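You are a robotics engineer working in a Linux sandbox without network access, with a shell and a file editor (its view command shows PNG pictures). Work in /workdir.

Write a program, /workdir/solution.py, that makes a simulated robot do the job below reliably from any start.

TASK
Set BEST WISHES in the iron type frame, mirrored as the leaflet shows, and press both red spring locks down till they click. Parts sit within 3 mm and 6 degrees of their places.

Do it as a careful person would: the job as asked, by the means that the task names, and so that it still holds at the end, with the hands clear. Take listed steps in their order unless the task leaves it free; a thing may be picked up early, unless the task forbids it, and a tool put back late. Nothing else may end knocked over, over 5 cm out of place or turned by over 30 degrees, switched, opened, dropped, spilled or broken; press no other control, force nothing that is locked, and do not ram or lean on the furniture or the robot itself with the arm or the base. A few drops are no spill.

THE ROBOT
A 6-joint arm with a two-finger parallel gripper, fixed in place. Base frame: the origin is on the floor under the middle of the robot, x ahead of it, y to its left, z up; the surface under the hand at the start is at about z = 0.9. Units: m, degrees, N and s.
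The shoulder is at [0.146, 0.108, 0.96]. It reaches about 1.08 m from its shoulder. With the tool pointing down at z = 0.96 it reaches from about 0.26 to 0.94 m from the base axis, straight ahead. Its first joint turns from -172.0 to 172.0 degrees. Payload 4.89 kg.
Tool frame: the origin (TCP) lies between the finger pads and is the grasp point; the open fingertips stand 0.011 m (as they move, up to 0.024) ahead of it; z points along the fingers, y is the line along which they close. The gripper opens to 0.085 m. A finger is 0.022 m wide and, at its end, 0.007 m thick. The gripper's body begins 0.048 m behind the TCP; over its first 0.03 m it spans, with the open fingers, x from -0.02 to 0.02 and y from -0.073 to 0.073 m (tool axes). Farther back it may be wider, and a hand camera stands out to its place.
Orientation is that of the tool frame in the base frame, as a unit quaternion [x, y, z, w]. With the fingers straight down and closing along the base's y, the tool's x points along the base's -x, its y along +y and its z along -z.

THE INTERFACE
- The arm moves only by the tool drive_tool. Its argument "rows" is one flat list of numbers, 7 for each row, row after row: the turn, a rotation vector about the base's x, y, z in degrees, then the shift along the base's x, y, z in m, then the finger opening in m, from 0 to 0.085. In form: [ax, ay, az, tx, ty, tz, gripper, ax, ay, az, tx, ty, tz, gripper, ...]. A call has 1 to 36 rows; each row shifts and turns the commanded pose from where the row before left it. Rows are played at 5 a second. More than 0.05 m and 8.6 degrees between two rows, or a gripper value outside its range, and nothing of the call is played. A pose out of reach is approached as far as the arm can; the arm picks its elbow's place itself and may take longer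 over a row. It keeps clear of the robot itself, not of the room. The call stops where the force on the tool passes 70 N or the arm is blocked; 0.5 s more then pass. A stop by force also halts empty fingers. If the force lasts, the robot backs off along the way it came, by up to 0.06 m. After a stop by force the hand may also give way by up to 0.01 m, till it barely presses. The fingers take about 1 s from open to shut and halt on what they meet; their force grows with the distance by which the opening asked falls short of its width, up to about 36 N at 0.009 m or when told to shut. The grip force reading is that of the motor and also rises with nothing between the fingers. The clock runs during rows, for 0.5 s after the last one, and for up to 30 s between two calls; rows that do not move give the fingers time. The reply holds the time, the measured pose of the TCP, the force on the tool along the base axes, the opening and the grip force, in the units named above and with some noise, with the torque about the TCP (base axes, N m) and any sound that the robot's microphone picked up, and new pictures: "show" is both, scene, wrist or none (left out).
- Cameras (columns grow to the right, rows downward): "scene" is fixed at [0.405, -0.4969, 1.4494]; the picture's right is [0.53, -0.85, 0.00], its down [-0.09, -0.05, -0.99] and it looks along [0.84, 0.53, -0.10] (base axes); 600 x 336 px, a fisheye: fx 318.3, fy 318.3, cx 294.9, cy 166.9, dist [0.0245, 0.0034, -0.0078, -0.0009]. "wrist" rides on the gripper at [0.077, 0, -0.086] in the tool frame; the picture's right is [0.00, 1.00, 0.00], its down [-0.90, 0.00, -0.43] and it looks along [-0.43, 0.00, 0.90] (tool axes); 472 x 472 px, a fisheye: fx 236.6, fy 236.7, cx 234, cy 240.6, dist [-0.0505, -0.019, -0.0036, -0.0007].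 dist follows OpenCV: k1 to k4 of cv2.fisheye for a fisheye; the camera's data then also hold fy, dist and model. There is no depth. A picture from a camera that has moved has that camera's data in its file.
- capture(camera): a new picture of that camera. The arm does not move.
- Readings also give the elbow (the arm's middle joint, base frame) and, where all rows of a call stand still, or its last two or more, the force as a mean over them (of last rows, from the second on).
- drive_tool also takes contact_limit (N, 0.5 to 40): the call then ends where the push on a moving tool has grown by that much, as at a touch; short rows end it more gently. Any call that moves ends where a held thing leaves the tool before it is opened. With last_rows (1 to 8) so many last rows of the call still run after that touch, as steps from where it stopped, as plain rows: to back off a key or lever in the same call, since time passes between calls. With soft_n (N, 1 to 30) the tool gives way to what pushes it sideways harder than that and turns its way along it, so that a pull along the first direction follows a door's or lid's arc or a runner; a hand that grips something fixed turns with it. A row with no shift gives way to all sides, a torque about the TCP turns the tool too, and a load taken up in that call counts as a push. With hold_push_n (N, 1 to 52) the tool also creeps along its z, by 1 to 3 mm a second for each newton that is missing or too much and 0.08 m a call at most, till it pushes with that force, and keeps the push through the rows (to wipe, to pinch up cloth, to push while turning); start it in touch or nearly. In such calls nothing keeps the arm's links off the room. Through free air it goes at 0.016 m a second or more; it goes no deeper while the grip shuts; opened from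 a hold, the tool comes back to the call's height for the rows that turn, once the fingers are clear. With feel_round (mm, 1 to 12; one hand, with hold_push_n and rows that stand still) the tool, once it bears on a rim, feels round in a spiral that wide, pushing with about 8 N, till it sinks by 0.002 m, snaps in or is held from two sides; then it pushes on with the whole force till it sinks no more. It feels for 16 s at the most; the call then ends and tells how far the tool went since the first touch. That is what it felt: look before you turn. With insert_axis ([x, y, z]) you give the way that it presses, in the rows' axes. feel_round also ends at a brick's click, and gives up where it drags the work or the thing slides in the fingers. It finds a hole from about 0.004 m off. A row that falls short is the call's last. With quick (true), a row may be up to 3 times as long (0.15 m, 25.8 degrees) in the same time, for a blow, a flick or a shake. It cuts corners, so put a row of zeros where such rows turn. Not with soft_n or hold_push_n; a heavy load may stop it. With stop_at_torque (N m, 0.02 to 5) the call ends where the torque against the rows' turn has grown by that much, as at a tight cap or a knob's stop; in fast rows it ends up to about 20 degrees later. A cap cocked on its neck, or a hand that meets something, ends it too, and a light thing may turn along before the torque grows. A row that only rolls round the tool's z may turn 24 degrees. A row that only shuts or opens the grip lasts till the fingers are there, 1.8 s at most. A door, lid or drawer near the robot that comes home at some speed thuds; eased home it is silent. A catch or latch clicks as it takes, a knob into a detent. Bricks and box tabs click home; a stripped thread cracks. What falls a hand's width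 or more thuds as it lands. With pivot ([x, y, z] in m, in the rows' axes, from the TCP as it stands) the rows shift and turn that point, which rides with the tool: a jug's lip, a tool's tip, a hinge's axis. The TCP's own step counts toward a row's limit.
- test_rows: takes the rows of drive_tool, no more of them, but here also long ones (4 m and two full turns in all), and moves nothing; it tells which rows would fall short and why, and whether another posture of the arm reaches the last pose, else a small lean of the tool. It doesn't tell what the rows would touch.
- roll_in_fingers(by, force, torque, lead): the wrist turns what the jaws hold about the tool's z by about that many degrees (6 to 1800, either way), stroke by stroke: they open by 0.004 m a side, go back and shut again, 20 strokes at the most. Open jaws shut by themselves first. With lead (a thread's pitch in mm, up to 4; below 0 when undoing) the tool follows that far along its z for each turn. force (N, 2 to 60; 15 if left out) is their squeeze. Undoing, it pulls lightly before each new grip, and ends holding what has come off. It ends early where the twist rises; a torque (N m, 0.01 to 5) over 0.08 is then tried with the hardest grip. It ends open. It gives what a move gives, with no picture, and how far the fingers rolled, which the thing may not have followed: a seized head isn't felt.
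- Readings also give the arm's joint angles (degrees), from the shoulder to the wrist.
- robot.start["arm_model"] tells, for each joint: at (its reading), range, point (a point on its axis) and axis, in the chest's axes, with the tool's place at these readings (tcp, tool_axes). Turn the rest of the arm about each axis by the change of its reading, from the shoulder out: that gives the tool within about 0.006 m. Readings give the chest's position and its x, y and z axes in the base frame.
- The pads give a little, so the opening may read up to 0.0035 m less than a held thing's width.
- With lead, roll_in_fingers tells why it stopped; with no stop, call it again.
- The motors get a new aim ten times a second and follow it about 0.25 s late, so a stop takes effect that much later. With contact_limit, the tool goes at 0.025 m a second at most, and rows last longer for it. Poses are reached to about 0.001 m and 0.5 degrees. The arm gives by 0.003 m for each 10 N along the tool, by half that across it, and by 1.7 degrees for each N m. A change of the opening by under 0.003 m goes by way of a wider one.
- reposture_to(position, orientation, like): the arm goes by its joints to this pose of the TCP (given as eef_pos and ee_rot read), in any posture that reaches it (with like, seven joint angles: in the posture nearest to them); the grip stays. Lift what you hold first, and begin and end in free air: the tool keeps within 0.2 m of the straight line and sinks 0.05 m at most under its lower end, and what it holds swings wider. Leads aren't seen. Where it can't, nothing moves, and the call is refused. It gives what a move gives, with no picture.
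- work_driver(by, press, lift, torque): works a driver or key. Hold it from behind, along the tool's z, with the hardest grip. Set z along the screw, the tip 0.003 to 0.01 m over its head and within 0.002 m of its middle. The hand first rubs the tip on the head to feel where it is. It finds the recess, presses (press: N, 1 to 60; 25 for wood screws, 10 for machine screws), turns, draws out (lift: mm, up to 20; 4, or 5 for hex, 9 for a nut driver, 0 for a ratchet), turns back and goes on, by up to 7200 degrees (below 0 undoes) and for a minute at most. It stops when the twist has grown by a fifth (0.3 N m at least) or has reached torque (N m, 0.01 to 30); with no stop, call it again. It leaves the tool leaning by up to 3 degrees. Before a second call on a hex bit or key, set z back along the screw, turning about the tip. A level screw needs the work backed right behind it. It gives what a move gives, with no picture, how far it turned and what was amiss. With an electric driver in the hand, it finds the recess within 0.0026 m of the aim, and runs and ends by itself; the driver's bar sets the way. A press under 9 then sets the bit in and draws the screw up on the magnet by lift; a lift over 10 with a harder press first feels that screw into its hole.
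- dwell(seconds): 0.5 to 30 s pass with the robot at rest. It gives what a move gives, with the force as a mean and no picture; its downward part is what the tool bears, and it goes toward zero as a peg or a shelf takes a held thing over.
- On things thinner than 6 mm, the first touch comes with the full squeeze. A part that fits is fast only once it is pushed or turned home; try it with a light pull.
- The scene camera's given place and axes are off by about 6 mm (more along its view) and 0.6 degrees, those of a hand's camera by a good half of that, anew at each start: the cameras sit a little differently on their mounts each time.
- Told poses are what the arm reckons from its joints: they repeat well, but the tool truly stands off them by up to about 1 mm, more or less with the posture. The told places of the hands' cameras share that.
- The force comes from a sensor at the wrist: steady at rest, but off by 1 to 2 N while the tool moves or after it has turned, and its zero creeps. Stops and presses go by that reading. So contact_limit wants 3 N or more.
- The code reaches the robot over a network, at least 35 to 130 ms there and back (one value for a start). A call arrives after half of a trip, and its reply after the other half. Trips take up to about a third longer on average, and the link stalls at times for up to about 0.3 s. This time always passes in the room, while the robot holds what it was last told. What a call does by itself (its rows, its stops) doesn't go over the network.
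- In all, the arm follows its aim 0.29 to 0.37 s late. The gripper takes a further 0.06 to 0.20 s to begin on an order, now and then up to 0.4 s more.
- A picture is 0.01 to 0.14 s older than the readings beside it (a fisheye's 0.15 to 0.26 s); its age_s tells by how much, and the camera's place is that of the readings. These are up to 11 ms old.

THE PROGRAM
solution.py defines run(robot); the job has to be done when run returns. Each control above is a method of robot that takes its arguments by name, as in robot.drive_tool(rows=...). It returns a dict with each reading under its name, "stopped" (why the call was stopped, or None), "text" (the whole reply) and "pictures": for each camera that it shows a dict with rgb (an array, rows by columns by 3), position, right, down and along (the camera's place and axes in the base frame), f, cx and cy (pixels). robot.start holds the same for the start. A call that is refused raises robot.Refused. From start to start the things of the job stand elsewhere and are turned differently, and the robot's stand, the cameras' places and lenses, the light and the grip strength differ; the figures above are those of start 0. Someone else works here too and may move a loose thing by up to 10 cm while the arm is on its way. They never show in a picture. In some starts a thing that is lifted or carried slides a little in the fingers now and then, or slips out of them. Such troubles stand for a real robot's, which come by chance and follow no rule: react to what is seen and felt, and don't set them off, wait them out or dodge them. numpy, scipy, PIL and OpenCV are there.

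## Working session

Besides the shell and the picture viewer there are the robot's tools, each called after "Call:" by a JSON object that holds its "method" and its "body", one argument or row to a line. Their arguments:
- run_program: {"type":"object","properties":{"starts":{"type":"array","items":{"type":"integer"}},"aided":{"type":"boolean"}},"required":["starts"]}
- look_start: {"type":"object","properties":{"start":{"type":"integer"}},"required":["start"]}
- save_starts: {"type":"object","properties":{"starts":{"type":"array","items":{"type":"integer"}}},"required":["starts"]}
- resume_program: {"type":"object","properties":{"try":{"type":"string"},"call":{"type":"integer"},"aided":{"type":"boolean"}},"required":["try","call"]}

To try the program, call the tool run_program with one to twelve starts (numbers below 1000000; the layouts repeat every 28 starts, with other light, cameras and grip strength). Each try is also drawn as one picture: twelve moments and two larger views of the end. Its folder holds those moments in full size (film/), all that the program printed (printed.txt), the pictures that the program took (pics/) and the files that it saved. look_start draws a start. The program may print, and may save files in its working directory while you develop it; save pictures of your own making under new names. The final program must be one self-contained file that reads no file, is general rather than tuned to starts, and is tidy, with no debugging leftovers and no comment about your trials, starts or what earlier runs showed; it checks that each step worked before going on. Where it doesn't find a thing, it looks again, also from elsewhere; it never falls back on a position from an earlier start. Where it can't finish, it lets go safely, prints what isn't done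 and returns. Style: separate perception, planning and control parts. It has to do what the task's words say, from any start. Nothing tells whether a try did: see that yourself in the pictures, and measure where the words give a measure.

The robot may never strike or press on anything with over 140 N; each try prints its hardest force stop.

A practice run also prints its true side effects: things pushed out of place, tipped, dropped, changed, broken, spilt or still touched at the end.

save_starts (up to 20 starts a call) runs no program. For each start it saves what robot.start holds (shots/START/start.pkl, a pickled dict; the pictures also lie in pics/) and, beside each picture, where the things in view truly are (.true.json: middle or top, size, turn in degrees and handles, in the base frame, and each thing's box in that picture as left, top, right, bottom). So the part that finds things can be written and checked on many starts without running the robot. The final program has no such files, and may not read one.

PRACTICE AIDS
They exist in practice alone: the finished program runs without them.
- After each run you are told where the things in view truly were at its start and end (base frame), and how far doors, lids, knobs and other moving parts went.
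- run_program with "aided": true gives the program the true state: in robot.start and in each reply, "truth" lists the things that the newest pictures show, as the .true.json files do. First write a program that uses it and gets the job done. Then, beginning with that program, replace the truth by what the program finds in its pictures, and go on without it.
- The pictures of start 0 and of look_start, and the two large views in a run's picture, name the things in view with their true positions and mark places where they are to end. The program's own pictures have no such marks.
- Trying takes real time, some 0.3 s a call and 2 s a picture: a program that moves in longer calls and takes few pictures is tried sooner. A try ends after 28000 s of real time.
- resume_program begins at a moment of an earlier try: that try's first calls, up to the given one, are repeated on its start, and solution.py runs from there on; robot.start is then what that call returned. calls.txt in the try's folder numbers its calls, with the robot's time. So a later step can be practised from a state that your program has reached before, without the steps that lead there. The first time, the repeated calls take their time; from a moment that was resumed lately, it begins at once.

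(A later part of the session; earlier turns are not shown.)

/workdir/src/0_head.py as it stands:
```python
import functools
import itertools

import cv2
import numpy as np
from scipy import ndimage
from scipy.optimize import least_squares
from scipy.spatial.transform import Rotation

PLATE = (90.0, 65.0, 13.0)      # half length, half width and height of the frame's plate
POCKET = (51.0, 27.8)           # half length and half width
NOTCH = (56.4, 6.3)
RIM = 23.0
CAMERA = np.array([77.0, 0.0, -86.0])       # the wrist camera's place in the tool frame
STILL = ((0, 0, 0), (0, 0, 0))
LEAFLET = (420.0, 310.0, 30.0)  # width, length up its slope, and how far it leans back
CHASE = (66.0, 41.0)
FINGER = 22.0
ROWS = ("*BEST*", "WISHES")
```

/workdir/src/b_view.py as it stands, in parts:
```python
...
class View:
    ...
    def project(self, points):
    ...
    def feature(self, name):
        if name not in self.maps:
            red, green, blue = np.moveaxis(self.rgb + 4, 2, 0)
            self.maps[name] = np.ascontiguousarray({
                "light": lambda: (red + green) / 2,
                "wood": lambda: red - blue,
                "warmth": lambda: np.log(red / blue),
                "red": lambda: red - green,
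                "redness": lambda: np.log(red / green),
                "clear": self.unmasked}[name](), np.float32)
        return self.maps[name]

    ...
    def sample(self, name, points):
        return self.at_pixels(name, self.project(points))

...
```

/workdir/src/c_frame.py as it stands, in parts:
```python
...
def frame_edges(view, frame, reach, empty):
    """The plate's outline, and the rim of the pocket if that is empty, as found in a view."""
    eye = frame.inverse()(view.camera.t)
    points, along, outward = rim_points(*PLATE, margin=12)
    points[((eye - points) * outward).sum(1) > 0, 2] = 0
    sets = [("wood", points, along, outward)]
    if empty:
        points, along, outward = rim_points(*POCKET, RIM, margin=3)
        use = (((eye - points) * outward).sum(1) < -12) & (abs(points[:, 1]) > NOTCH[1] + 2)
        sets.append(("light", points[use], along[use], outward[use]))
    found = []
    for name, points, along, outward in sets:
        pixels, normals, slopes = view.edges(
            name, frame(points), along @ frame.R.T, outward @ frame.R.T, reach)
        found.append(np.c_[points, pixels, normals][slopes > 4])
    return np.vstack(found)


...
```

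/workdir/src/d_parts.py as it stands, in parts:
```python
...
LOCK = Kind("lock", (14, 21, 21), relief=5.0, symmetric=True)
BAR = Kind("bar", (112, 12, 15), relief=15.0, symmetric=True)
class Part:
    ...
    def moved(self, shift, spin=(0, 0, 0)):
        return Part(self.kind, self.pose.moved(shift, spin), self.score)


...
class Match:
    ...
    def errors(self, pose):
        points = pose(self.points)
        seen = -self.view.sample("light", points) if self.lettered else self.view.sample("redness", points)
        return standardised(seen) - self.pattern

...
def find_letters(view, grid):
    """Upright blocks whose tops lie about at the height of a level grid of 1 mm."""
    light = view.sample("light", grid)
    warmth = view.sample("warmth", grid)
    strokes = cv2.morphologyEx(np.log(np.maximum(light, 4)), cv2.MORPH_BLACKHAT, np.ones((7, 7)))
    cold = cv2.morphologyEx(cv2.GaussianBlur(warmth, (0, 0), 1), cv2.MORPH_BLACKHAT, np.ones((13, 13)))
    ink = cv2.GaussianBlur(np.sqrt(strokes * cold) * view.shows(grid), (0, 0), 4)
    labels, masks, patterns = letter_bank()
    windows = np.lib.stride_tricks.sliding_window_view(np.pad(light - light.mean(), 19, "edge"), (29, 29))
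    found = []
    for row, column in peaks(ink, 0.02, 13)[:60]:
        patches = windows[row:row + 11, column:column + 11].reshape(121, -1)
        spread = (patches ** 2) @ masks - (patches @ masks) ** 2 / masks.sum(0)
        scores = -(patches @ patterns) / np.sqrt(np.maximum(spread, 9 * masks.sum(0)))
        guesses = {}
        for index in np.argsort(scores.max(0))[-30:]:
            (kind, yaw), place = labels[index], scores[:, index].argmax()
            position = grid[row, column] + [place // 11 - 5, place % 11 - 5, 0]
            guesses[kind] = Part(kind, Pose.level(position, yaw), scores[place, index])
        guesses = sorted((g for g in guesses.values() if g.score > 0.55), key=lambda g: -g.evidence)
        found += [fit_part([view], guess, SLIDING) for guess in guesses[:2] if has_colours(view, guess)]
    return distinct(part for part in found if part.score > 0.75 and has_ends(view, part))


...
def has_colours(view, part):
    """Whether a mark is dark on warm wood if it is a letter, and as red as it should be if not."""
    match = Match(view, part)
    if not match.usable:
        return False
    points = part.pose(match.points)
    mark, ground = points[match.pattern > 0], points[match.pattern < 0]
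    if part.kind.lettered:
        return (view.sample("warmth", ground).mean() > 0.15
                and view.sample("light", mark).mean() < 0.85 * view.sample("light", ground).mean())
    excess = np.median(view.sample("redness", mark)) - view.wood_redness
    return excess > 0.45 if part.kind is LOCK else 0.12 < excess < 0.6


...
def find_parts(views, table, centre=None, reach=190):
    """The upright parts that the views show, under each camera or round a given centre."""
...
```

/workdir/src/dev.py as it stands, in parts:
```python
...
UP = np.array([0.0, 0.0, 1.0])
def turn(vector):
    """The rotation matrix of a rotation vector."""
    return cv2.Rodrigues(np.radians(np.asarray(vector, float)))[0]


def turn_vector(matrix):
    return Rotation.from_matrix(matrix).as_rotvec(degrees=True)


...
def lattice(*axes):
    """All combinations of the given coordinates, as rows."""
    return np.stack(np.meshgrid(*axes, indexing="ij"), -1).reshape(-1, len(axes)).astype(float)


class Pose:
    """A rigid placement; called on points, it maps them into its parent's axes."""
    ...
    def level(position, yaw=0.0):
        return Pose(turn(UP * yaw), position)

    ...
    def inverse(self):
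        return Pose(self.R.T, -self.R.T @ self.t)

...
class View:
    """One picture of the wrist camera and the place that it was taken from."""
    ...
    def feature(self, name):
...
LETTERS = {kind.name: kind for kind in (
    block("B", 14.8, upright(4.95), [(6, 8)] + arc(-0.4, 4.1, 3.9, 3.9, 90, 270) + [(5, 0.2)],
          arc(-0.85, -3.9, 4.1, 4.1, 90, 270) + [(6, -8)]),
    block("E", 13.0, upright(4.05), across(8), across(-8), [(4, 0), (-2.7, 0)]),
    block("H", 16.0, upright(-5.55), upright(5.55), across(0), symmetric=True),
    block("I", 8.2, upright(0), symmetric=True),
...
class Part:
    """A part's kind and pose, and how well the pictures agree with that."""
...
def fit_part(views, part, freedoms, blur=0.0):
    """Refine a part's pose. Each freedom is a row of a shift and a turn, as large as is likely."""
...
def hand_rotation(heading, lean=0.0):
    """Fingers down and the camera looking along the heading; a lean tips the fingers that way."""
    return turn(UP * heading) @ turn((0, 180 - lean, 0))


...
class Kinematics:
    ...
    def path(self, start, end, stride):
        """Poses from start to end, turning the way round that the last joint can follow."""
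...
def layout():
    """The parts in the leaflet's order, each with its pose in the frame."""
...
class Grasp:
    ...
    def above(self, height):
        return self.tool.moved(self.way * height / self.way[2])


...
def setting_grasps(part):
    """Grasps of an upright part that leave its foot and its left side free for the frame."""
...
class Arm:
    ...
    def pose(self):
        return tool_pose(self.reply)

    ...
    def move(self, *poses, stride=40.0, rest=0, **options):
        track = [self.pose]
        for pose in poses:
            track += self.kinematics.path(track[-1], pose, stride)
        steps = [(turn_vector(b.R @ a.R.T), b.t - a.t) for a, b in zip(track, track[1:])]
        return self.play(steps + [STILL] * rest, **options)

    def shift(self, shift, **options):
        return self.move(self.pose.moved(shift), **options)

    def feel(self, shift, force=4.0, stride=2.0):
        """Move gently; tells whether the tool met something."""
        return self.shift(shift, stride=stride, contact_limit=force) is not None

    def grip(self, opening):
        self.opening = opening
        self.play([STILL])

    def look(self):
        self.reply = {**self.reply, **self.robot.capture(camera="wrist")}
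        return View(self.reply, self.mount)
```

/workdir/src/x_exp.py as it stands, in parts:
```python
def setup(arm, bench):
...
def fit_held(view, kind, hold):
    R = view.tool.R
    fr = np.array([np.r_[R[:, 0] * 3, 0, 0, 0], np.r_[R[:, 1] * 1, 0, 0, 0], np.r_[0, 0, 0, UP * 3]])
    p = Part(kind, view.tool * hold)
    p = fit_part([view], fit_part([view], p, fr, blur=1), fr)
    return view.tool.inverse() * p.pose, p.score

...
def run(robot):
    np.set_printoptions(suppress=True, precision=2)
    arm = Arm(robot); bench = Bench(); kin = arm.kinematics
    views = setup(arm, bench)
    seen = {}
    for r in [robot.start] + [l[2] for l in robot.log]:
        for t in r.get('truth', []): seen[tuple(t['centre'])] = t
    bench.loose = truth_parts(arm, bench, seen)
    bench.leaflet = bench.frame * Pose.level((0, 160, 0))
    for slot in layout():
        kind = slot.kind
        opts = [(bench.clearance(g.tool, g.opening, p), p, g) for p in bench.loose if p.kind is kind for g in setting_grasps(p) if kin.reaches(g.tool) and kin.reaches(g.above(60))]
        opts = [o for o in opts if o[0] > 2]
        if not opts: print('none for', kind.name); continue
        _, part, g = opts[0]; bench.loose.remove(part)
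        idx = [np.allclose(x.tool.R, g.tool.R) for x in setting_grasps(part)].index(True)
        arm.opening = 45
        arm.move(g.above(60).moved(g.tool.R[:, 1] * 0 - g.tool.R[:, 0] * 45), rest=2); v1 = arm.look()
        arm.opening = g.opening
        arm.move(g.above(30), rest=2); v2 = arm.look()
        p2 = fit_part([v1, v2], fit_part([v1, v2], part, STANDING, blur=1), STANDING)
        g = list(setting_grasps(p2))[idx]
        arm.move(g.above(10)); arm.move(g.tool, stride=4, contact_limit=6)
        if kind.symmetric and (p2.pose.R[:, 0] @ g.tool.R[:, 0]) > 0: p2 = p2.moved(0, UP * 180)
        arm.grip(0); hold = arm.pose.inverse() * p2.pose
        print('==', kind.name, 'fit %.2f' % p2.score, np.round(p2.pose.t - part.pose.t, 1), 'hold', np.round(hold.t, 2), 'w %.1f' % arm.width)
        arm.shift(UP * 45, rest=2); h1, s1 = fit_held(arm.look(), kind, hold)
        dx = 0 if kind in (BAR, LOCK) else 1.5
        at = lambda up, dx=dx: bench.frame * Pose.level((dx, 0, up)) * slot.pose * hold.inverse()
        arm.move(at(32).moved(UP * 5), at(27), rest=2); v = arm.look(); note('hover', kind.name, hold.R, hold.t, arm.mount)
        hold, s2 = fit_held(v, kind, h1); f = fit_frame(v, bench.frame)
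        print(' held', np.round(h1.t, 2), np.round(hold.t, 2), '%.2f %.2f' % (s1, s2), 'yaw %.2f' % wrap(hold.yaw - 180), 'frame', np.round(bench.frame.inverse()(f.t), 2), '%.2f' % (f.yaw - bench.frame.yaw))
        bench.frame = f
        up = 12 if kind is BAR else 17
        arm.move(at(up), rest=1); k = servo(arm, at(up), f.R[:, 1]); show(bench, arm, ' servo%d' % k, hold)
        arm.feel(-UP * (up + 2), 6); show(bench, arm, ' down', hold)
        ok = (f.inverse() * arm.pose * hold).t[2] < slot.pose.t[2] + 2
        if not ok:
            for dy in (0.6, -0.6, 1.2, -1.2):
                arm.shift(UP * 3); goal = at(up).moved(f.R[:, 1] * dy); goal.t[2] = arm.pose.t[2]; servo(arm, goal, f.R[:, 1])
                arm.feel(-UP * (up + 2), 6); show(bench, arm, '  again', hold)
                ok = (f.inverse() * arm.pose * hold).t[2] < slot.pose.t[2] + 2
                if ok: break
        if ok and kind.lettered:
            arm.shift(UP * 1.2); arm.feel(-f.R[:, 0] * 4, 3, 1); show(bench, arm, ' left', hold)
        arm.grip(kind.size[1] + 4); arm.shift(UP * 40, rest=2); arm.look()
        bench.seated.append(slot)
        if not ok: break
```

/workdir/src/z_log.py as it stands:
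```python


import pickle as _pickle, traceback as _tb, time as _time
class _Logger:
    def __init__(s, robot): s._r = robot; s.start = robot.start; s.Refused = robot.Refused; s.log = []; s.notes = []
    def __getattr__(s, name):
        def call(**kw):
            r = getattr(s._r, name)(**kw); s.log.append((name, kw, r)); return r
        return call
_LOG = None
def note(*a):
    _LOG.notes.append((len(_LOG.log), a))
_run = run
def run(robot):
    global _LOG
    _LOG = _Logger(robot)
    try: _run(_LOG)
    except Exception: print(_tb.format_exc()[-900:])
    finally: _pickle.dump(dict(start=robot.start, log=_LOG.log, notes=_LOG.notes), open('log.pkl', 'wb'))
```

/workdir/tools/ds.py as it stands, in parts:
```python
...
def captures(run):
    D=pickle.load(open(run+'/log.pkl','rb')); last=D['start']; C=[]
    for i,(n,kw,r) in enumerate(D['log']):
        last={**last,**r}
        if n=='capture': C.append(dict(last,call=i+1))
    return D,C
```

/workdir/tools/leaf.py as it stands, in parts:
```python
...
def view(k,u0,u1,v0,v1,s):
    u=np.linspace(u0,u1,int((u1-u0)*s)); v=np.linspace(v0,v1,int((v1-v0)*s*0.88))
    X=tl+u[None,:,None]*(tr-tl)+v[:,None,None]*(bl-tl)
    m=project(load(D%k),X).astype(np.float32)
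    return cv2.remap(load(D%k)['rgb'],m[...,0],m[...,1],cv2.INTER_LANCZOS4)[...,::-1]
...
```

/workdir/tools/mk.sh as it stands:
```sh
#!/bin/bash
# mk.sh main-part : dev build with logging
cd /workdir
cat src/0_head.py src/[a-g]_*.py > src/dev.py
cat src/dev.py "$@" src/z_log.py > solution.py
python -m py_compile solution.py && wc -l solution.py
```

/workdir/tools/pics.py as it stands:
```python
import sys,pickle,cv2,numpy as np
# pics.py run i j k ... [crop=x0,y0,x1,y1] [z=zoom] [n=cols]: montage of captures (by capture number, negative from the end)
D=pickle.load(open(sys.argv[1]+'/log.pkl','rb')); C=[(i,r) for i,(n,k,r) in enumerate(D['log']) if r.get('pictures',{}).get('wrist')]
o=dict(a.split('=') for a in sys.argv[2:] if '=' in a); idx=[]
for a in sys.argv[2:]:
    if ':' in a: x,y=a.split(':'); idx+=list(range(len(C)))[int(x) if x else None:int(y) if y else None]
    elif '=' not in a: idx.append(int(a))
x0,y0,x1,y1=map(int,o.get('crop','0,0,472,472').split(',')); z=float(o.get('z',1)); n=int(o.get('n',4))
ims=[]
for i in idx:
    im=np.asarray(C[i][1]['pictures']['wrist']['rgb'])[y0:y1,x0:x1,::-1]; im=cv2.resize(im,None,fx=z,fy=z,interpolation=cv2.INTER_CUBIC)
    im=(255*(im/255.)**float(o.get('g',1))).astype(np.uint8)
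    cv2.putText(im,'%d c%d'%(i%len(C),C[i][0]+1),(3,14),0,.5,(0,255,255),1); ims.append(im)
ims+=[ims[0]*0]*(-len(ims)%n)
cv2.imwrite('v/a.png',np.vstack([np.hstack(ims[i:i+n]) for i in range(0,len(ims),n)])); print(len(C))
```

```bash
cd /workdir; python - <<'E'
s=open('src/c_frame.py').read()
s=s.replace('''    points[((eye - points) * outward).sum(1) > 0, 2] = 0
    sets = [("wood", points, along, outward)]
''','''    use = ((eye - points) * outward).sum(1) < 10
    sets = [("wood", points[use], along[use], outward[use])]
''')
open('src/c_frame.py','w').write(s)
s=open('src/b_view.py').read()
s=s.replace('''                "wood": lambda''','''                "bare": lambda: red - 0.55 * blue,
                "wood": lambda''')
open('src/b_view.py','w').write(s)
s=open('src/d_parts.py').read()
s=s.replace('-self.view.sample("light", points) if','-self.view.sample("bare", points) if')
s=s.replace('light = view.sample("light", grid)','light = view.sample("bare", grid)')
s=s.replace('''view.sample("light", mark).mean() < 0.85 * view.sample("light", ground).mean())''','''view.sample("bare", mark).mean() < 0.8 * view.sample("bare", ground).mean())''')
open('src/d_parts.py','w').write(s)
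s=open('src/x_exp.py').read()
s=s.replace("dx = 0 if kind in (BAR, LOCK) else 1.5","dx = 0 if kind in (BAR, LOCK) else 2.5")
s=s.replace("arm.move(at(32).moved(UP * 5), at(27), rest=2); v","hv = at(27); hv.t[:2] = bench.frame((25 * np.sign(-hv.R[:, 0] @ bench.frame.R[:, 0]), 0, 0))[:2]\n        arm.move(hv.moved(UP * 5), hv, rest=2); v")
s=s.replace("arm.move(at(up), rest=1); k","arm.move(at(27), at(up), rest=1); k")
s=s.replace("arm.feel(-f.R[:, 0] * 4, 3, 1)","arm.feel(-f.R[:, 0] * 5, 3, 1)")
s=s.replace('''        g = list(setting_grasps(p2))[idx]
''','''        if p2.score < 0.8:
            c = [c for c in find_parts([v1, v2], 900., part.centre, 120) if c.kind is kind]; print('moved', len(c)); p2 = c[0]
            if kind.symmetric and p2.pose.R[:, 0] @ part.pose.R[:, 0] < 0: p2 = p2.moved(0, UP * 180)
            arm.move(list(setting_grasps(p2))[idx].above(30))
        g = list(setting_grasps(p2))[idx]
''')
s=s.replace('''        if kind.symmetric and (p2.pose.R[:, 0] @ g.tool.R[:, 0]) > 0: p2 = p2.moved(0, UP * 180)
''','''        if kind.symmetric and (p2.pose.R[:, 0] @ g.tool.R[:, 0]) > 0: p2 = p2.moved(0, UP * 180)
''')
open('src/x_exp.py','w').write(s)
E
rm runs/00[78]*/cal.pkl; tools/mk.sh src/x_exp.py;  export OMP_NUM_THREADS=1 OPENBLAS_NUM_THREADS=1; (timeout 500 python tools/t2.py 0 >/tmp/o0 2>&1 & timeout 500 python tools/t2.py 1 > /tmp/o1 2>&1; wait); cat /tmp/o0 /tmp/o1 | cut -c1-200
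```

```text
942 solution.py
start0 16s miss [] wrong [] false 3 [('L', 0.82, [132, 173, 24]), ('T', 0.75, [9, 170, 23]), ('L', 0.74, [-18, 175, 26])] leaf [-0.00 93.00] 0
start2 23s miss [] wrong [] false 2 [('L', 0.79, [146, 173, 21]), ('L', 0.75, [-5, 178, 31])] leaf [ 0.00 92.00] 0
start4 22s miss [] wrong [] false 5 [('L', 0.79, [-185, 142, 32]), ('L', 0.77, [151, 168, 20]), ('L', 0.76, [-291, -68, 21])] leaf [ 2.00 94.00] 0
start7 18s miss [] wrong [] false 2 [('L', 0.77, [135, 175, 20]), ('L', 0.76, [-7, 178, 31])] leaf [ 1.00 93.00] 0
start9 19s miss [] wrong [] false 5 [('L', 0.8, [2, 173, 25]), ('L', 0.79, [26, 173, 22]), ('L', 0.78, [42, 181, 29])] leaf [ 1.00 93.00] 1
start11 18s miss [] wrong [] false 2 [('L', 0.79, [18, 173, 22]), ('L', 0.79, [-14, 174, 26])] leaf [-2.00 92.00] -1
start14 17s miss ['S'] wrong [] false 6 [('L', 0.8, [-153, 186, 49]), ('L', 0.79, [-118, 182, 45]), ('L', 0.78, [186, 176, 23])] leaf [ 4.00 95.00] -1
[0.76 0.83 0.86 0.92 0.96] [0.43 0.51 0.44 0.63] [1.78 1.56 1.37 4.12]
start1 15s miss [] wrong [] false 3 [('L', 0.79, [137, 167, 22]), ('L', 0.76, [123, 168, 23]), ('L', 0.74, [-27, 171, 28])] leaf [-0.00 93.00] -1
start3 19s miss ['B'] wrong [] false 2 [('L', 0.8, [188, 181, 23]), ('L', 0.77, [39, 184, 30])] leaf [-2.00 93.00] -1
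start5 25s miss ['*'] wrong [] false 2 [('L', 0.8, [124, 167, 22]), ('L', 0.79, [-26, 167, 24])] leaf [ 2.00 93.00] 0
start8 18s miss [] wrong [] false 3 [('L', 0.78, [146, 173, 22]), ('L', 0.77, [127, 173, 23]), ('L', 0.75, [9, 177, 28])] leaf [ 0.00 93.00] 0
start10 19s miss [] wrong [] false 5 [('L', 0.82, [95, 177, 22]), ('L', 0.79, [-58, 170, 22]), ('L', 0.79, [-80, 170, 25])] leaf [-1.00 93.00] -1
start13 18s miss [] wrong [] false 4 [('L', 0.81, [-87, 168, 25]), ('L', 0.8, [-102, 167, 27]), ('L', 0.8, [88, 179, 23])] leaf [-1.00 94.00] -1
[0.81 0.82 0.85 0.91 0.95] [0.50 0.44 0.53 0.83] [1.35 1.48 2.50 4.66]
```

Call:
{"method": "run_program", "body": {
  "starts": [8],
  "aided": true
}}

```text
start 8: the program ran to its end; ended at 433 s after 282 calls; force stops 0; side effects: none; picture: runs/011_start8/film.png
truly, at the start (base frame, m): spacing bar middle [0.439, -0.121, 0.907], turned -40.0 degrees; diamond block middle [0.644, 0.137, 0.912], turned 98.0 degrees; letter t block middle [0.494, -0.102, 0.912], turned 31.0 degrees; letter s block middle [0.569, 0.037, 0.912], turned -48.0 degrees; letter e block middle [0.289, -0.208, 0.912], turned 90.0 degrees; letter b block middle [0.724, -0.011, 0.916], turned -4.0 degrees; diamond block middle [0.416, -0.411, 0.912], turned -86.0 degrees; letter s block middle [0.586, 0.111, 0.912], turned 119.0 degrees; letter e block middle [0.345, -0.152, 0.912], turned 63.0 degrees; letter h block middle [0.424, -0.052, 0.912], turned 139.0 degrees; letter s block middle [0.698, -0.255, 0.912], turned 133.0 degrees; letter i block middle [0.524, 0.028, 0.912], turned 113.0 degrees; letter w block middle [0.761, -0.05, 0.916], turned -84.0 degrees; spring lock middle [0.575, -0.03, 0.91], turned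 105.0 degrees; spring lock middle [0.668, 0.192, 0.91], turned -176.0 degrees; letter o block middle [0.422, -0.267, 0.916], turned -141.0 degrees
truly, at the end (base frame, m): spacing bar middle [0.612, -0.145, 0.92], turned -135.0 degrees; diamond block middle [0.655, -0.126, 0.925], turned -135.0 degrees; letter t block middle [0.644, -0.136, 0.925], turned -135.0 degrees; letter s block middle [0.634, -0.146, 0.925], turned -135.0 degrees; letter e block middle [0.624, -0.156, 0.925], turned -135.0 degrees; letter b block middle [0.614, -0.166, 0.925], turned -135.0 degrees; diamond block middle [0.604, -0.177, 0.925], turned -135.0 degrees; letter s block middle [0.631, -0.101, 0.925], turned -135.0 degrees; letter e block middle [0.622, -0.111, 0.925], turned -135.0 degrees; letter h block middle [0.611, -0.121, 0.925], turned -135.0 degrees; letter s block middle [0.6, -0.132, 0.925], turned 44.0 degrees; letter i block middle [0.593, -0.14, 0.925], turned -135.0 degrees; letter w block middle [0.581, -0.152, 0.929], turned -135.0 degrees; spring lock middle [0.575, -0.03, 0.91], turned 105.0 degrees; iron type frame middle [0.612, -0.145, 0.911], turned -135.0 degrees; type tray middle [0.46, -0.269, 0.905], turned -135.0 degrees
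ervo0 [-41.41 -16.86  53.56] yaw 0.37 F [11.3 -9.3 -1. ] w 20.8 None []
 down [-41.71 -16.54  35.76] yaw 0.37 F [-0.5 -1.2  3.5] w 20.8 None []
 left [-43.23 -17.04  35.55] yaw 0.37 F [1.2 0.8 0.1] w 20.8 stopped in row 5: th []
== E fit 0.94 [-0.1 -0.1 -0.7] hold [ 5.15  0.01 15.9 ] w 20.8
 held [ 4.85  0.11 15.9 ] [ 4.9   0.04 15.9 ] 0.89 0.89 yaw 0.62 frame [ 0.09 -0.07 -0.04] -0.02
 servo0 [-27.86 -17.09  53.15] yaw -0.01 F [ 9.  -7.5 -1.2] w 20.8 None []
 down [-28.16 -16.2   36.16] yaw -0.01 F [-0.4 -1.8  4.3] w 20.8 None []
 left [-30.4  -16.24  36.25] yaw -0.01 F [ 0.8 -0.3 -0.6] w 20.8 stopped in row 5: th []
== H fit 0.95 [ 0.3 -0.5  0.4] hold [ 3.7   0.37 16.25] w 20.8
 held [ 3.62  0.2  16.25] [ 3.25  0.26 16.25] 0.79 0.74 yaw -0.60 frame [-0.15  0.28  0.04] 0.03
 servo1 [-13.03 -16.78  53.04] yaw -0.05 F [ 11.8 -10.1  -1.4] w 20.8 None []
 down [-12.92 -16.35  36.35] yaw -0.05 F [ 0.5 -0.9  5.4] w 20.8 None []
 left [-16.31 -16.34  36.15] yaw -0.05 F [ 0.2 -0.2  2.1] w 20.8 stopped in row 6: th []
== S fit 0.96 [-0.3 -0.4 -0.6] hold [ 4.77 -0.3  16.84] w 20.8
 held [ 3.7   0.13 16.84] [ 4.12  0.08 16.84] 0.76 0.77 yaw -1.08 frame [-0.05 -0.18 -0.1 ] -0.05
 servo2 [  1.7  -16.58  53.08] yaw 0.00 F [ 3.5 -2.4 -0.5] w 20.8 None []
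 down [  1.84 -16.86  35.28] yaw 0.00 F [ 0.4 -0.9  4. ] w 20.8 None []
 left [ -0.68 -16.74  35.48] yaw 0.11 F [ 0.3 -0.3  0.4] w 20.8 stopped in row 5: th []
== I fit 0.94 [-0.2  0.4 -0.5] hold [ 7.76  0.08 16.4 ] w 21.1
 held [ 7.64 -0.22 16.4 ] [ 7.25  0.26 16.4 ] 0.72 0.87 yaw 0.39 frame [ 0.08 -0.08  0.12] 0.04
 servo7 [ 12.5  -16.46  52.77] yaw 0.08 F [ 10.7 -10.1  -2.6] w 21.1 None []
 down [ 12.55 -16.06  35.48] yaw 0.08 F [ 0.2 -1.2  4.4] w 21.1 None []
 left [  9.56 -16.32  35.66] yaw 0.08 F [ 1.7  0.7 -1. ] w 21.1 stopped in row 6: th []
== W fit 0.89 [-0.2 -0.7  0.3] hold [ 1.58 -0.53 16.08] w 21.1
 held [ 1.74  2.8  16.08] [ 1.74  2.8  16.08] 0.00 0.00 yaw -0.50 frame [-0.01  0.09  0.04] -0.02
 servo0 [ 27.61 -16.89  52.63] yaw -0.14 F [ 1.3 -1.  -0.7] w 21.1 None []
 down [ 27.61 -16.46  45.93] yaw -0.14 F [ 0.1 -0.1 -0.9] w 20.8 stopped in row 7: th []
  again [ 27.18 -16.04  45.83] yaw -0.14 F [0.2 0.5 0.6] w 20.8 stopped in row 5: th []
  again [ 27.82 -17.49  45.85] yaw 0.37 F [-0.  -0.4  0.3] w 20.8 stopped in row 5: th []
  again [ 27.25 -15.46  45.66] yaw 0.12 F [-0.2 -0.1  0.7] w 21.1 stopped in row 5: th []
  again [ 27.4  -17.98  45.56] yaw 0.12 F [ 0.3 -0.   1. ] w 21.1 stopped in row 5: th []
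```

```bash
cd /workdir; head -n 36 runs/011_start8/printed.txt | sed 's/None \[\]//; s/stopped in row//'; python tools/pics.py runs/011_start8 -8: crop=146,160,326,340 z=2.4 n=4 g=0.6
```

```text
== bar fit 0.95 [ 0.7 -0.  -0.9] hold [-0.39 -0.06 14.46] w 12.0
 held [-0.36  0.08 14.46] [-0.84  0.24 14.46] 0.91 0.90 yaw 0.08 frame [0.06 0.1  0.01] -0.02
 servo0 [ 0.1  -0.1  39.63] yaw -0.11 F [ 4.4 -3.  -0.5] w 12.0 
 down [ 0.6  -0.17 27.23] yaw -0.11 F [-0.2 -0.5  0.9] w 12.0  8: th []
== * fit 0.91 [ 0.7 -0.1  0.3] hold [ 3.74  0.52 16.16] w 20.8
 held [ 3.91  0.43 16.16] [ 3.49  0.12 16.16] 0.74 0.77 yaw 1.70 frame [ 0.19 -0.13  0.02] -0.04
 servo0 [-41.16  16.79  53.21] yaw -0.21 F [ 10.6 -10.   -2.1] w 20.8 
 down [-40.95  16.44  36.11] yaw -0.21 F [-0.8  0.7  2.2] w 20.8  10: t []
 left [-43.45  16.74  37.51] yaw -0.21 F [ 1.4 -0.6 -0.2] w 20.8  5: th []
== T fit 0.97 [0.1 0.3 0.1] hold [ 5.17  0.43 16.  ] w 20.8
 held [ 5.08  0.43 16.  ] [ 5.18  0.35 16.  ] 0.75 0.89 yaw 0.33 frame [-0.31 -0.01  0.05] -0.02
 servo0 [-26.18  17.01  53.12] yaw -0.16 F [ 6.9 -5.9 -1.3] w 20.8 
 down [-26.02  17.04  36.12] yaw -0.16 F [-0.  -0.1  0.9] w 20.8  10: t []
 left [-28.6   16.85  37.  ] yaw -0.16 F [ 0.9  0.1 -0.3] w 20.8  5: th []
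== S fit 0.92 [0.3 0.1 0.1] hold [ 4.76  0.13 15.65] w 20.8
 held [ 4.91  0.1  15.65] [ 4.99  0.09 15.65] 0.83 0.75 yaw -0.14 frame [-0.    0.01 -0.05] 0.03
 servo0 [-11.65  16.98  53.  ] yaw -0.13 F [ 2.9 -3.   0. ] w 20.8 
 down [-11.87  17.3   36.41] yaw -0.13 F [ 0.6 -1.1  4.5] w 20.8 
 left [-12.42  17.19  36.1 ] yaw -0.13 F [-0.1  0.1  2.3] w 20.8  3: th []
== E fit 0.95 [ 0.2 -0.2 -0.3] hold [ 5.61 -0.15 16.95] w 21.1
 held [ 5.36  0.19 16.95] [ 5.31  0.1  16.95] 0.88 0.93 yaw 0.62 frame [0.08 0.19 0.01] -0.13
 servo1 [ 1.71 17.18 53.04] yaw 0.12 F [10.1 -9.2 -1. ] w 20.8 
 down [ 1.24 16.73 35.55] yaw 0.12 F [-0.8  0.3  3.6] w 20.8 
 left [-0.98 16.61 35.64] yaw 0.12 F [ 1.5  0.4 -0.2] w 20.8  5: th []
== B fit 0.91 [-0.3  0.2  1. ] hold [ 4.34 -0.3  16.59] w 20.8
 held [ 4.27  0.08 16.59] [ 4.46  0.09 16.59] 0.73 0.76 yaw 1.55 frame [ 0.24  0.06 -0.23] -0.32
 servo1 [15.68 17.11 53.01] yaw 0.17 F [ 4.7 -4.9 -0.8] w 20.8 
 down [15.68 16.82 37.01] yaw 0.17 F [-0.3  0.3  0.7] w 20.8  10: t []
 left [11.54 17.13 38.2 ] yaw 0.17 F [ 1.7  0.3 -0.1] w 20.8  5: th []
== * fit 0.92 [0.2 0.3 0.2] hold [ 3.9  -0.37 15.25] w 20.8
 held [ 3.48  0.45 15.25] [ 3.86  0.16 15.25] 0.63 0.77 yaw 0.52 frame [-0.03 -0.18 -0.03] 0.47
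 servo2 [30.25 17.19 52.84] yaw 0.32 F [ 1.3 -1.1 -0.4] w 20.8 
 down [30.32 17.12 37.14] yaw 0.32 F [-0.1 -0.1  1.5] w 20.8  10: t []
 left [26.71 17.05 38.04] yaw 0.32 F [ 2.7 -0.6 -0.4] w 20.8  6: th []
== S fit 0.93 [ 0.4 -0.2 -0.9] hold [ 4.51 -0.21 16.23] w 20.8
 held [ 3.94  0.12 16.23] [ 3.7   0.15 16.23] 0.75 0.76 yaw -0.50 frame [-0.33 -0.09  0.23] -0.01
72
```

View /workdir/v/a.png

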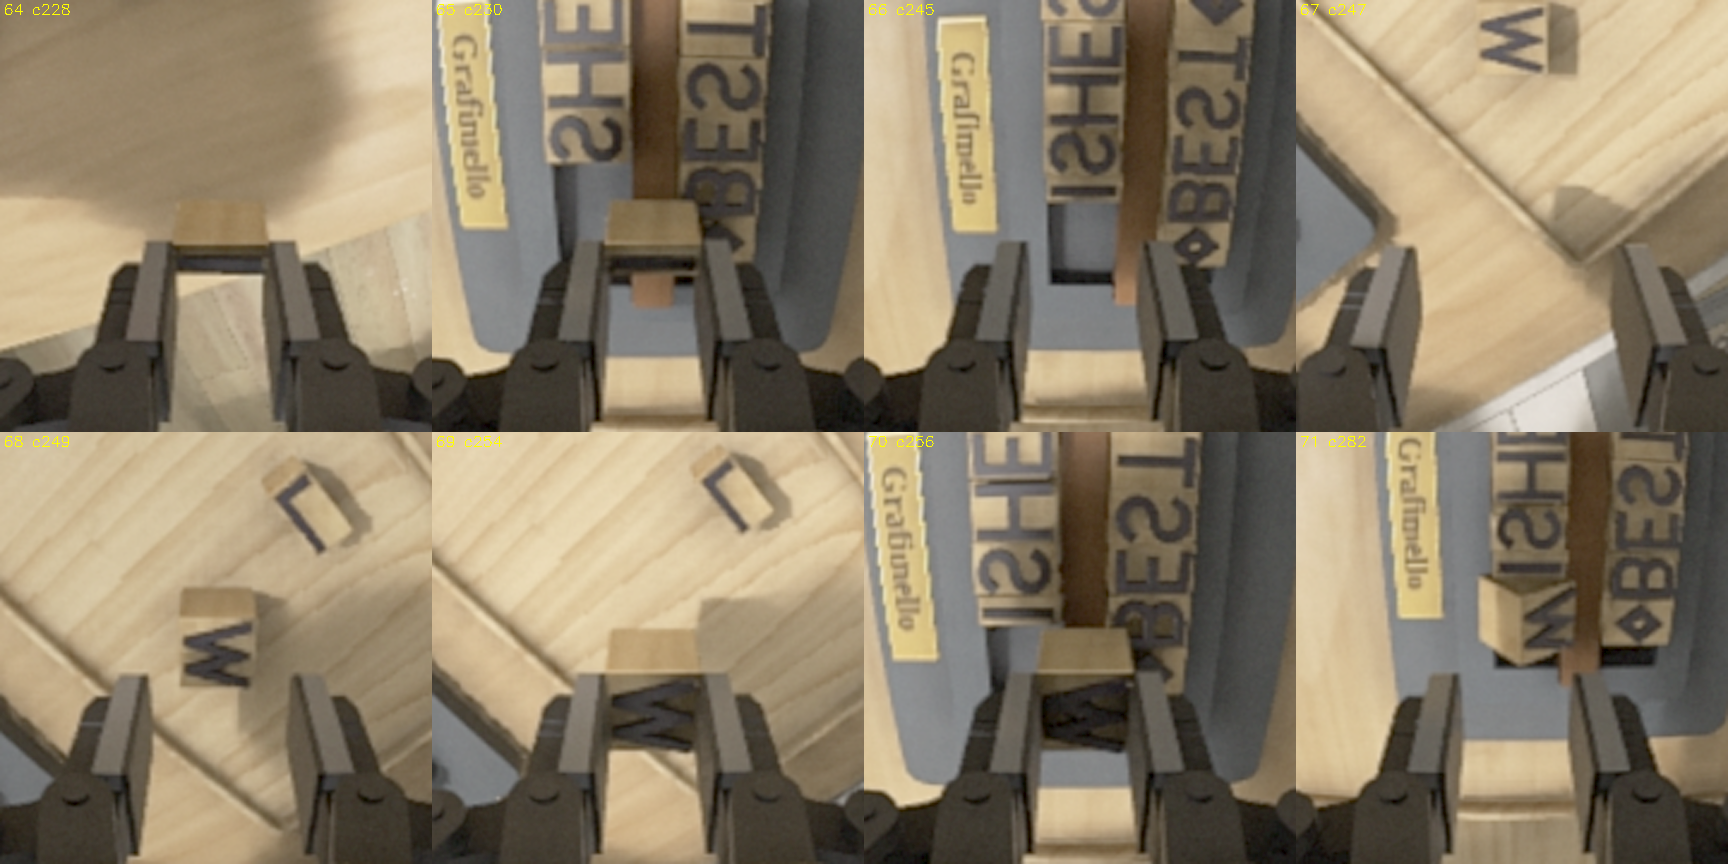

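```bash
cd /workdir; cat > tools/t6.py <<'E'
import sys; sys.path.insert(0,'tools')
from ds import *
import dev
D,C=captures(sys.argv[1]); by={c['call']:i for i,c in enumerate(C)}
K={**LETTERS,'lock':LOCK,'bar':BAR}
for call,a in D['notes']:
    if a[0]!='hover': continue
    kind=K[a[1]]; hold=Pose(a[2],a[3]); m=a[4]; o=''
    hold=Pose(turn((0,180,0)) if hold.R[0,0]<0 else turn((180,0,0)),hold.t*[1,0,1]+[0,.15,0])
    for i in (by[call]-1,by[call]):
        v=View(C[i],m); R=v.tool.R; v.feature('bare')
        if kind.lettered: v.maps['bare']=v.feature('warmth')
        v.maps['clear']=np.ones((472,472),np.float32)
        for fr in ([np.r_[R[:,0]*3,0,0,0],np.r_[R[:,1]*.3,0,0,0]],[np.r_[R[:,0]*3,0,0,0],np.r_[R[:,1]*.3,0,0,0],np.r_[R[:,2]*3,0,0,0],np.r_[0,0,0,R[:,1]*8]]):
            p=Part(kind,v.tool*hold); fr=np.array(fr)
            p=fit_part([v],fit_part([v],p,fr,blur=1),fr,blur=.4); h=v.tool.inverse()*p.pose
            o+=' | %.2f %s %5.1f'%(p.score,h.t-hold.t,turn_vector(h.R@hold.R.T)[1])
    print('%-4s'%kind.name,o)
print(m.tolist())
E
python tools/t6.py runs/011_start8; grep -n "245\|24[0-4]" runs/011_start8/calls.txt | head -5 | cut -c1-200
```

```text
bar   | 0.91 [-0.06 -0.08  0.00]   0.0 | 0.91 [-0.08 -0.09 -0.26]   0.3 | 0.86 [-0.40 -0.04  0.00]  -0.0 | 0.87 [ 0.06 -0.03  1.37]  -2.4
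*     | 0.89 [-0.72  0.02  0.00]   0.0 | 0.94 [ 2.26 -0.04 -4.72]  16.9 | 0.73 [0.47 0.16 0.00]  -0.0 | 0.89 [-6.50  0.21  8.28]  15.1
T     | 0.70 [-0.77 -0.21  0.00]   0.0 | 0.83 [-3.35 -0.02  3.30]  23.9 | 0.59 [0.64 0.52 0.00]  -0.0 | 0.61 [-1.25  0.60  2.21]  11.6
S     | 0.82 [-0.11  0.05  0.00]  -0.0 | 0.85 [-1.29  0.06  1.65]   5.7 | 0.55 [0.15 0.12 0.00]  -0.0 | 0.60 [-0.34 -0.05  0.92]  10.9
E     | 0.75 [0.17 0.06 0.00]   0.0 | 0.85 [ 2.23  0.04 -5.06]  16.8 | 0.54 [0.36 0.29 0.00]   0.0 | 0.60 [ 1.04  0.15 -2.26]   9.9
B     | 0.72 [0.66 0.02 0.00]   0.0 | 0.80 [-1.00  0.03  1.58]   6.7 | 0.64 [0.78 0.04 0.00]  -0.0 | 0.74 [-3.45  0.05  5.58]   5.2
*     | 0.91 [-0.50  0.02  0.00]  -0.0 | 0.92 [-1.95  0.03  1.97]   5.8 | 0.68 [0.76 0.09 0.00]  -0.0 | 0.91 [-7.29  0.12  9.97]  15.9
S     | 0.85 [-0.99  0.00  0.00]   0.0 | 0.88 [-0.23  0.04 -1.50]   8.1 | 0.57 [-0.86  0.17 -0.00]  -0.0 | 0.64 [-1.48  0.06  0.85]  10.7
E     | 0.79 [-0.61 -0.20  0.00]   0.0 | 0.83 [-1.34 -0.14 -0.01]  13.6 | 0.50 [ 0.46  0.18 -0.00]  -0.0 | 0.66 [ 0.96 -0.00 -4.47]  24.7
H     | 0.56 [-0.59  0.10 -0.00]   0.0 | 0.69 [-7.15  0.11 10.55]   2.8 | 0.80 [-0.79  0.19  0.00]  -0.0 | 0.82 [-5.76  0.10  7.66]  -8.1
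S     | 0.72 [-0.86 -0.17  0.00]   0.0 | 0.78 [ 0.64 -0.20 -2.67]  13.0 | 0.53 [-0.49 -0.02  0.00]  -0.0 | 0.58 [ 0.60 -0.15 -1.78]  11.7
I     | 0.79 [-0.53  0.33  0.00]  -0.0 | 0.90 [-1.36  0.40  0.39]  23.9 | 0.65 [-0.06  0.03 -0.00]   0.0 | 0.81 [-11.61   0.21  17.04]  12.8
W     | 0.82 [-0.61  0.44  0.00]   0.0 | 0.86 [-6.69  0.58  9.04]  -4.0 | 0.59 [-0.10  0.44  0.00]  -0.0 | 0.77 [-5.20  0.14  7.22]   5.6
[-1.6539964370435856, -29.377977106423895, -111.24685257276924, -0.20961069446663078, -0.022626798354330478, -0.004296271322131508]
152:152 243.9 s drive_tool
153:153 244.0 s capture
154:154 245.6 s drive_tool
240:240 383.3 s drive_tool
241:241 384.2 s drive_tool
```

```bash
cd /workdir; cat > tools/t7.py <<'E'
import sys; sys.path.insert(0,'tools')
from ds import *
D,C=captures(sys.argv[1]); by={c['call']:i for i,c in enumerate(C)}
K={**LETTERS,'lock':LOCK,'bar':BAR}; out=[]
for call,a in D['notes']:
    if a[0]!='hover' or a[1]=='bar': continue
    kind=K[a[1]]; hold=Pose(a[2],a[3]); m=a[4]
    hold=Pose(turn((0,180,0)) if hold.R[0,0]<0 else turn((180,0,0)),hold.t*[1,0,1]+[0,.15,0])
    v=View(C[by[call]],m); P=v.tool*hold
    x0,y0,z=196,232,5
    im=v.rgb[y0:y0+76,x0:x0+76]; im=cv2.resize(255*(im/255)**.5,None,fx=z,fy=z,interpolation=cv2.INTER_CUBIC).clip(0,255).astype(np.uint8)[...,::-1].copy()
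    w,d,h=kind.size
    for p in lattice((-w/2,w/2),(-d/2,d/2),(-1.5,-h)):
        u=(v.project(P(p))-[x0,y0]+.5)*z; cv2.circle(im,tuple(u.astype(int).tolist()),2,(0,0,255),-1)
    for p in lattice((-w/2+1.2,w/2-1.2),(-d/2+1.2,d/2-1.2),(0,)):
        u=(v.project(P(p))-[x0,y0]+.5)*z; cv2.circle(im,tuple(u.astype(int).tolist()),2,(0,255,0),-1)
    out.append(im)
cv2.imwrite('v/a.png',np.vstack([np.hstack(out[:4]),np.hstack(out[4:8])]))
E
python tools/t7.py runs/011_start8
```

```text
(no output)
```

View /workdir/v/a.png

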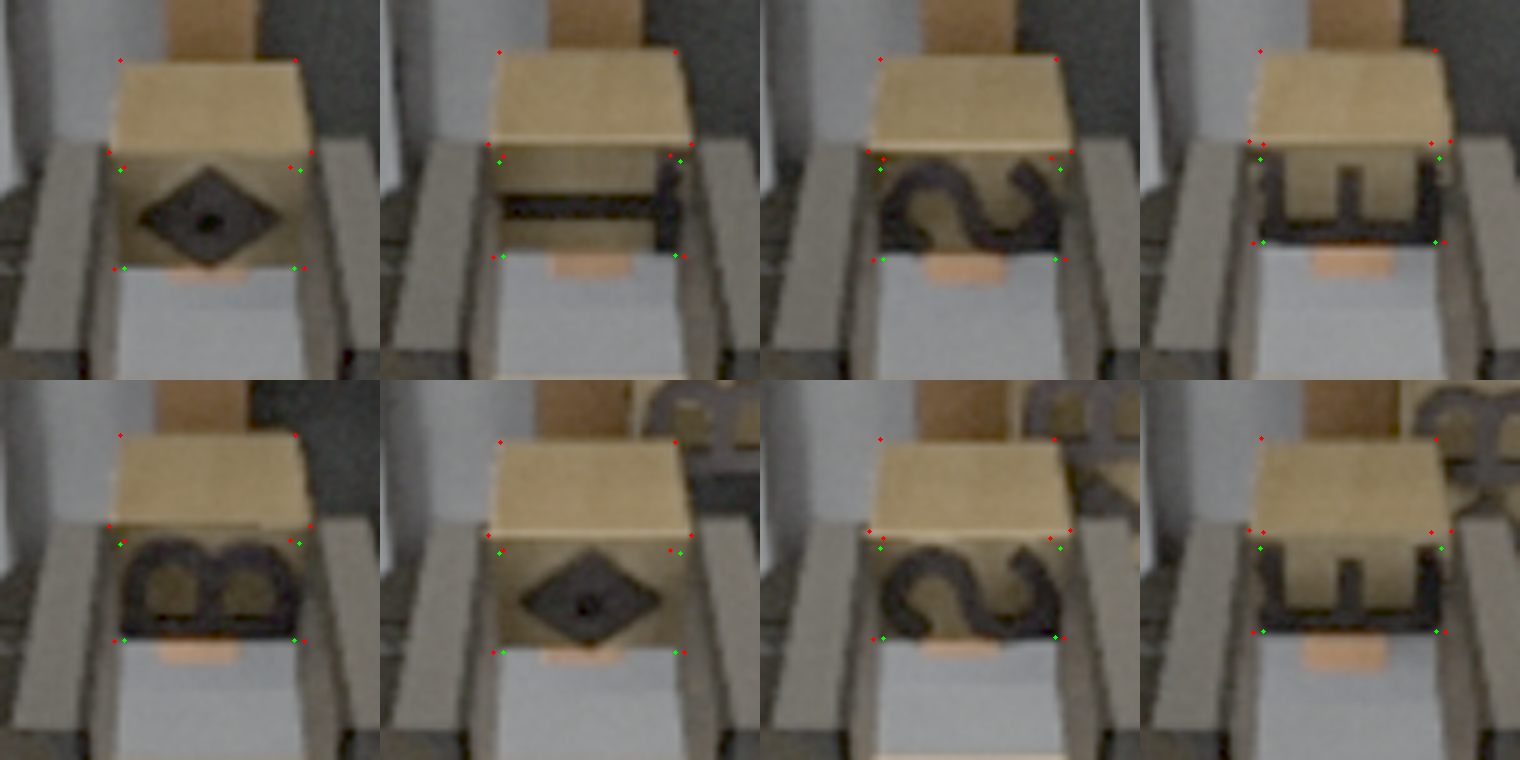

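```bash
cd /workdir; python - <<'E'
s=open('src/x_exp.py').read()
a=s.index("    views = setup(arm, bench)"); b=s.index("    bench.leaflet =")
s=s[:a]+'''    arm.mount = np.array([-1.654, -29.378, -111.247, -0.2096, -0.0226, -0.0043]); arm.opening = 25
    bench.frame = Pose.level((611.8, -144.8, 900), -135)
    bench.loose = [Part(LETTERS['W'], Pose.level((761, -50, 927), -84)), Part(LOCK, Pose.level((575, -30, 921), 105)), Part(LOCK, Pose.level((668, 192, 921), -176))]
'''+s[b:]
s=s.replace("for slot in layout():","for slot in layout()[-3:]:")
s=s.replace("np.r_[R[:, 0] * 3, 0, 0, 0], np.r_[R[:, 1] * 1, 0, 0, 0], np.r_[0, 0, 0, UP * 3]","np.r_[R[:, 0] * 3, 0, 0, 0]")
s=s.replace("hold = arm.pose.inverse() * p2.pose\n","hold = arm.pose.inverse() * p2.pose; hold.t[1] = 0.15\n")
s=s.replace("        if not ok:\n            for dy","        if kind is LOCK: ok = (f.inverse() * arm.pose * hold).t[2] < slot.pose.t[2] + 8.5\n        if not ok:\n            for dy")
s=s.replace("            for dy in (0.6, -0.6, 1.2, -1.2):","            for dy in ():")
s+='''    for slot in layout()[-2:]:
        arm.grip(0)
        p = Pose(hand_rotation(bench.frame.yaw), bench.frame(slot.pose.t + [4.5, 0, 23.7]))
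        arm.move(p.moved(UP * 30), p.moved(UP * 14)); arm.feel(-UP * 16, 4)
        def st(t): print(t, '%.2f' % (arm.pose.t[2] - 923.7), np.round(arm.reply['contact_force'], 1), arm.reply['stopped'], {k: v for k, v in arm.reply.items() if 'sound' in k or 'heard' in k})
        st('touch')
        for k in range(12):
            arm.shift(-UP * 1.5, rest=2); st('press')
            if 'click' in arm.reply['text']: print(arm.reply['text'])
            if arm.reply['contact_force'][2] > 40: break
        arm.shift(UP * 8); arm.feel(-UP * 16, 4); st('after')
        arm.shift(UP * 30); arm.grip(60); arm.look()
'''
open('src/x_exp2.py','w').write(s)
E
tools/mk.sh src/x_exp2.py
```

```text
953 solution.py
```

Call:
{"method": "resume_program", "body": {
  "try": "011_start8",
  "call": 245
}}

```text
start 8: the program ran to its end; ended at 511 s after 91 calls; force stops 0; side effects: none; picture: runs/012_start8/film.png
truly, at the start (base frame, m): spacing bar middle [0.439, -0.121, 0.907], turned -40.0 degrees; diamond block middle [0.644, 0.137, 0.912], turned 98.0 degrees; letter t block middle [0.494, -0.102, 0.912], turned 31.0 degrees; letter s block middle [0.569, 0.037, 0.912], turned -48.0 degrees; letter e block middle [0.289, -0.208, 0.912], turned 90.0 degrees; letter b block middle [0.724, -0.011, 0.916], turned -4.0 degrees; diamond block middle [0.416, -0.411, 0.912], turned -86.0 degrees; letter s block middle [0.586, 0.111, 0.912], turned 119.0 degrees; letter e block middle [0.345, -0.152, 0.912], turned 63.0 degrees; letter h block middle [0.424, -0.052, 0.912], turned 139.0 degrees; letter s block middle [0.698, -0.255, 0.912], turned 133.0 degrees; letter i block middle [0.524, 0.028, 0.912], turned 113.0 degrees; letter w block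 middle [0.761, -0.05, 0.916], turned -84.0 degrees; spring lock middle [0.575, -0.03, 0.91], turned 105.0 degrees; spring lock middle [0.668, 0.192, 0.91], turned -176.0 degrees; letter o block middle [0.422, -0.267, 0.916], turned -141.0 degrees
truly, at the end (base frame, m): spacing bar middle [0.612, -0.145, 0.92], turned -135.0 degrees; diamond block middle [0.655, -0.126, 0.925], turned -135.0 degrees; letter t block middle [0.644, -0.136, 0.925], turned -135.0 degrees; letter s block middle [0.634, -0.146, 0.925], turned -135.0 degrees; letter e block middle [0.625, -0.156, 0.925], turned -135.0 degrees; letter b block middle [0.615, -0.166, 0.925], turned -135.0 degrees; diamond block middle [0.604, -0.177, 0.925], turned -135.0 degrees; letter s block middle [0.631, -0.101, 0.925], turned -135.0 degrees; letter e block middle [0.622, -0.111, 0.925], turned -135.0 degrees; letter h block middle [0.612, -0.122, 0.925], turned -135.0 degrees; letter s block middle [0.601, -0.132, 0.925], turned 45.0 degrees; letter i block middle [0.593, -0.14, 0.925], turned -135.0 degrees; letter w block middle [0.583, -0.151, 0.925], turned -135.0 degrees; spring lock middle [0.593, -0.188, 0.924], turned 46.0 degrees; spring lock middle [0.569, -0.164, 0.924], turned 46.0 degrees; iron type frame middle [0.612, -0.145, 0.911], turned -135.0 degrees
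[ 27.68 -16.82  52.98] yaw 0.09 F [ 1.1 -1.2 -0.4] w 21.1 None []
 down [ 27.4  -16.54  36.98] yaw 0.09 F [-0.2 -0.1  0. ] w 21.1 stopped in row 10: t []
 left [ 23.05 -16.69  37.78] yaw 0.09 F [2.6 0.4 0.5] w 21.1 None []
== lock fit 0.98 [ 0.4 -0.8 -1.5] hold [ 4.47  0.15 17.15] w 20.4
 held [ 4.13  0.15 17.15] [ 4.21  0.15 17.15] 0.97 0.95 yaw -0.19 frame [-0.14 -0.01 -0.08] 0.02
 servo0 [43.26 17.09 51.02] yaw 0.07 F [ 1.8 -1.3 -0.9] w 20.4 None []
 down [44.18 17.16 34.82] yaw 0.07 F [ 1.1 -0.   0. ] w 20.4 stopped in row 10: t []
== lock fit 0.98 [ 0.2  0.  -0.7] hold [ 4.63  0.15 15.89] w 20.4
 held [ 4.64  0.15 15.89] [ 4.67  0.15 15.89] 0.93 0.94 yaw 0.53 frame [ 0.24  0.18 -0.03] -0.02
 servo1 [ 43.23 -17.14  50.98] yaw 0.24 F [ 6.4 -4.7 -1.2] w 20.4 None []
 down [ 43.08 -17.14  36.08] yaw 0.24 F [-0.8  0.5  1.3] w 20.4 stopped in row 10: t []
touch 34.30 [0.7 0.5 0.2] stopped in row 9: the force on the tool changed by as much as was asked; the commanded pose now lies on the row's line, as far along as the tool got {'heard': 'snap'}
press 34.30 [-0.7  1.   4.9] None {}
press 34.30 [-0.8  1.2  7.3] None {}
press 34.30 [-1.8  1.7 11.6] None {}
press 34.20 [-2.1  2.3 14.1] None {}
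press 34.20 [-2.9  2.3 16.2] None {}
press 34.20 [-3.4  2.9 20.7] None {}
press 34.20 [-3.5  3.1 23. ] None {}
press 34.20 [-4.   3.6 27.7] None {}
press 34.20 [-4.6  3.2 29.9] None {}
press 34.20 [-5.3  4.1 34.2] None {}
press 34.10 [-6.1  4.3 36.6] None {}
press 34.10 [-6.5  4.5 40.6] None {}
after 34.30 [0.3 0.2 0.1] stopped in row 3: the force on the tool changed by as much as was asked; the commanded pose now lies on the row's line, as far along as the tool got {}
touch 34.30 [-0.4 -0.2 -0.1] stopped in row 9: the force on the tool changed by as much as was asked; the commanded pose now lies on the row's line, as far along as the tool got {'heard': 'snap'}
press 34.30 [-0.5  0.   2.2] None {}
press 34.30 [-1.4  0.6  6.3] None {}
press 34.30 [-2.1  1.   8.4] None {}
press 34.30 [-2.3  1.3 11.2] None {}
press 34.20 [-2.9  1.6 15.5] None {}
press 34.20 [-3.5  1.6 17.6] None {}
press 34.20 [-4.6  2.2 22.2] None {}
press 34.20 [-4.9  2.5 24.4] None {}
press 34.20 [-5.9  2.7 29.1] None {}
press 34.20 [-6.1  3.  32. ] None {}
press 34.10 [-6.8  3.2 36.6] None {}
press 34.10 [-7.5  3.6 38.8] None {}
after 34.30 [0.4 0.  1.2] stopped in row 3: the force on the tool changed by as much as was asked; the commanded pose now lies on the row's line, as far along as the tool got {}
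```

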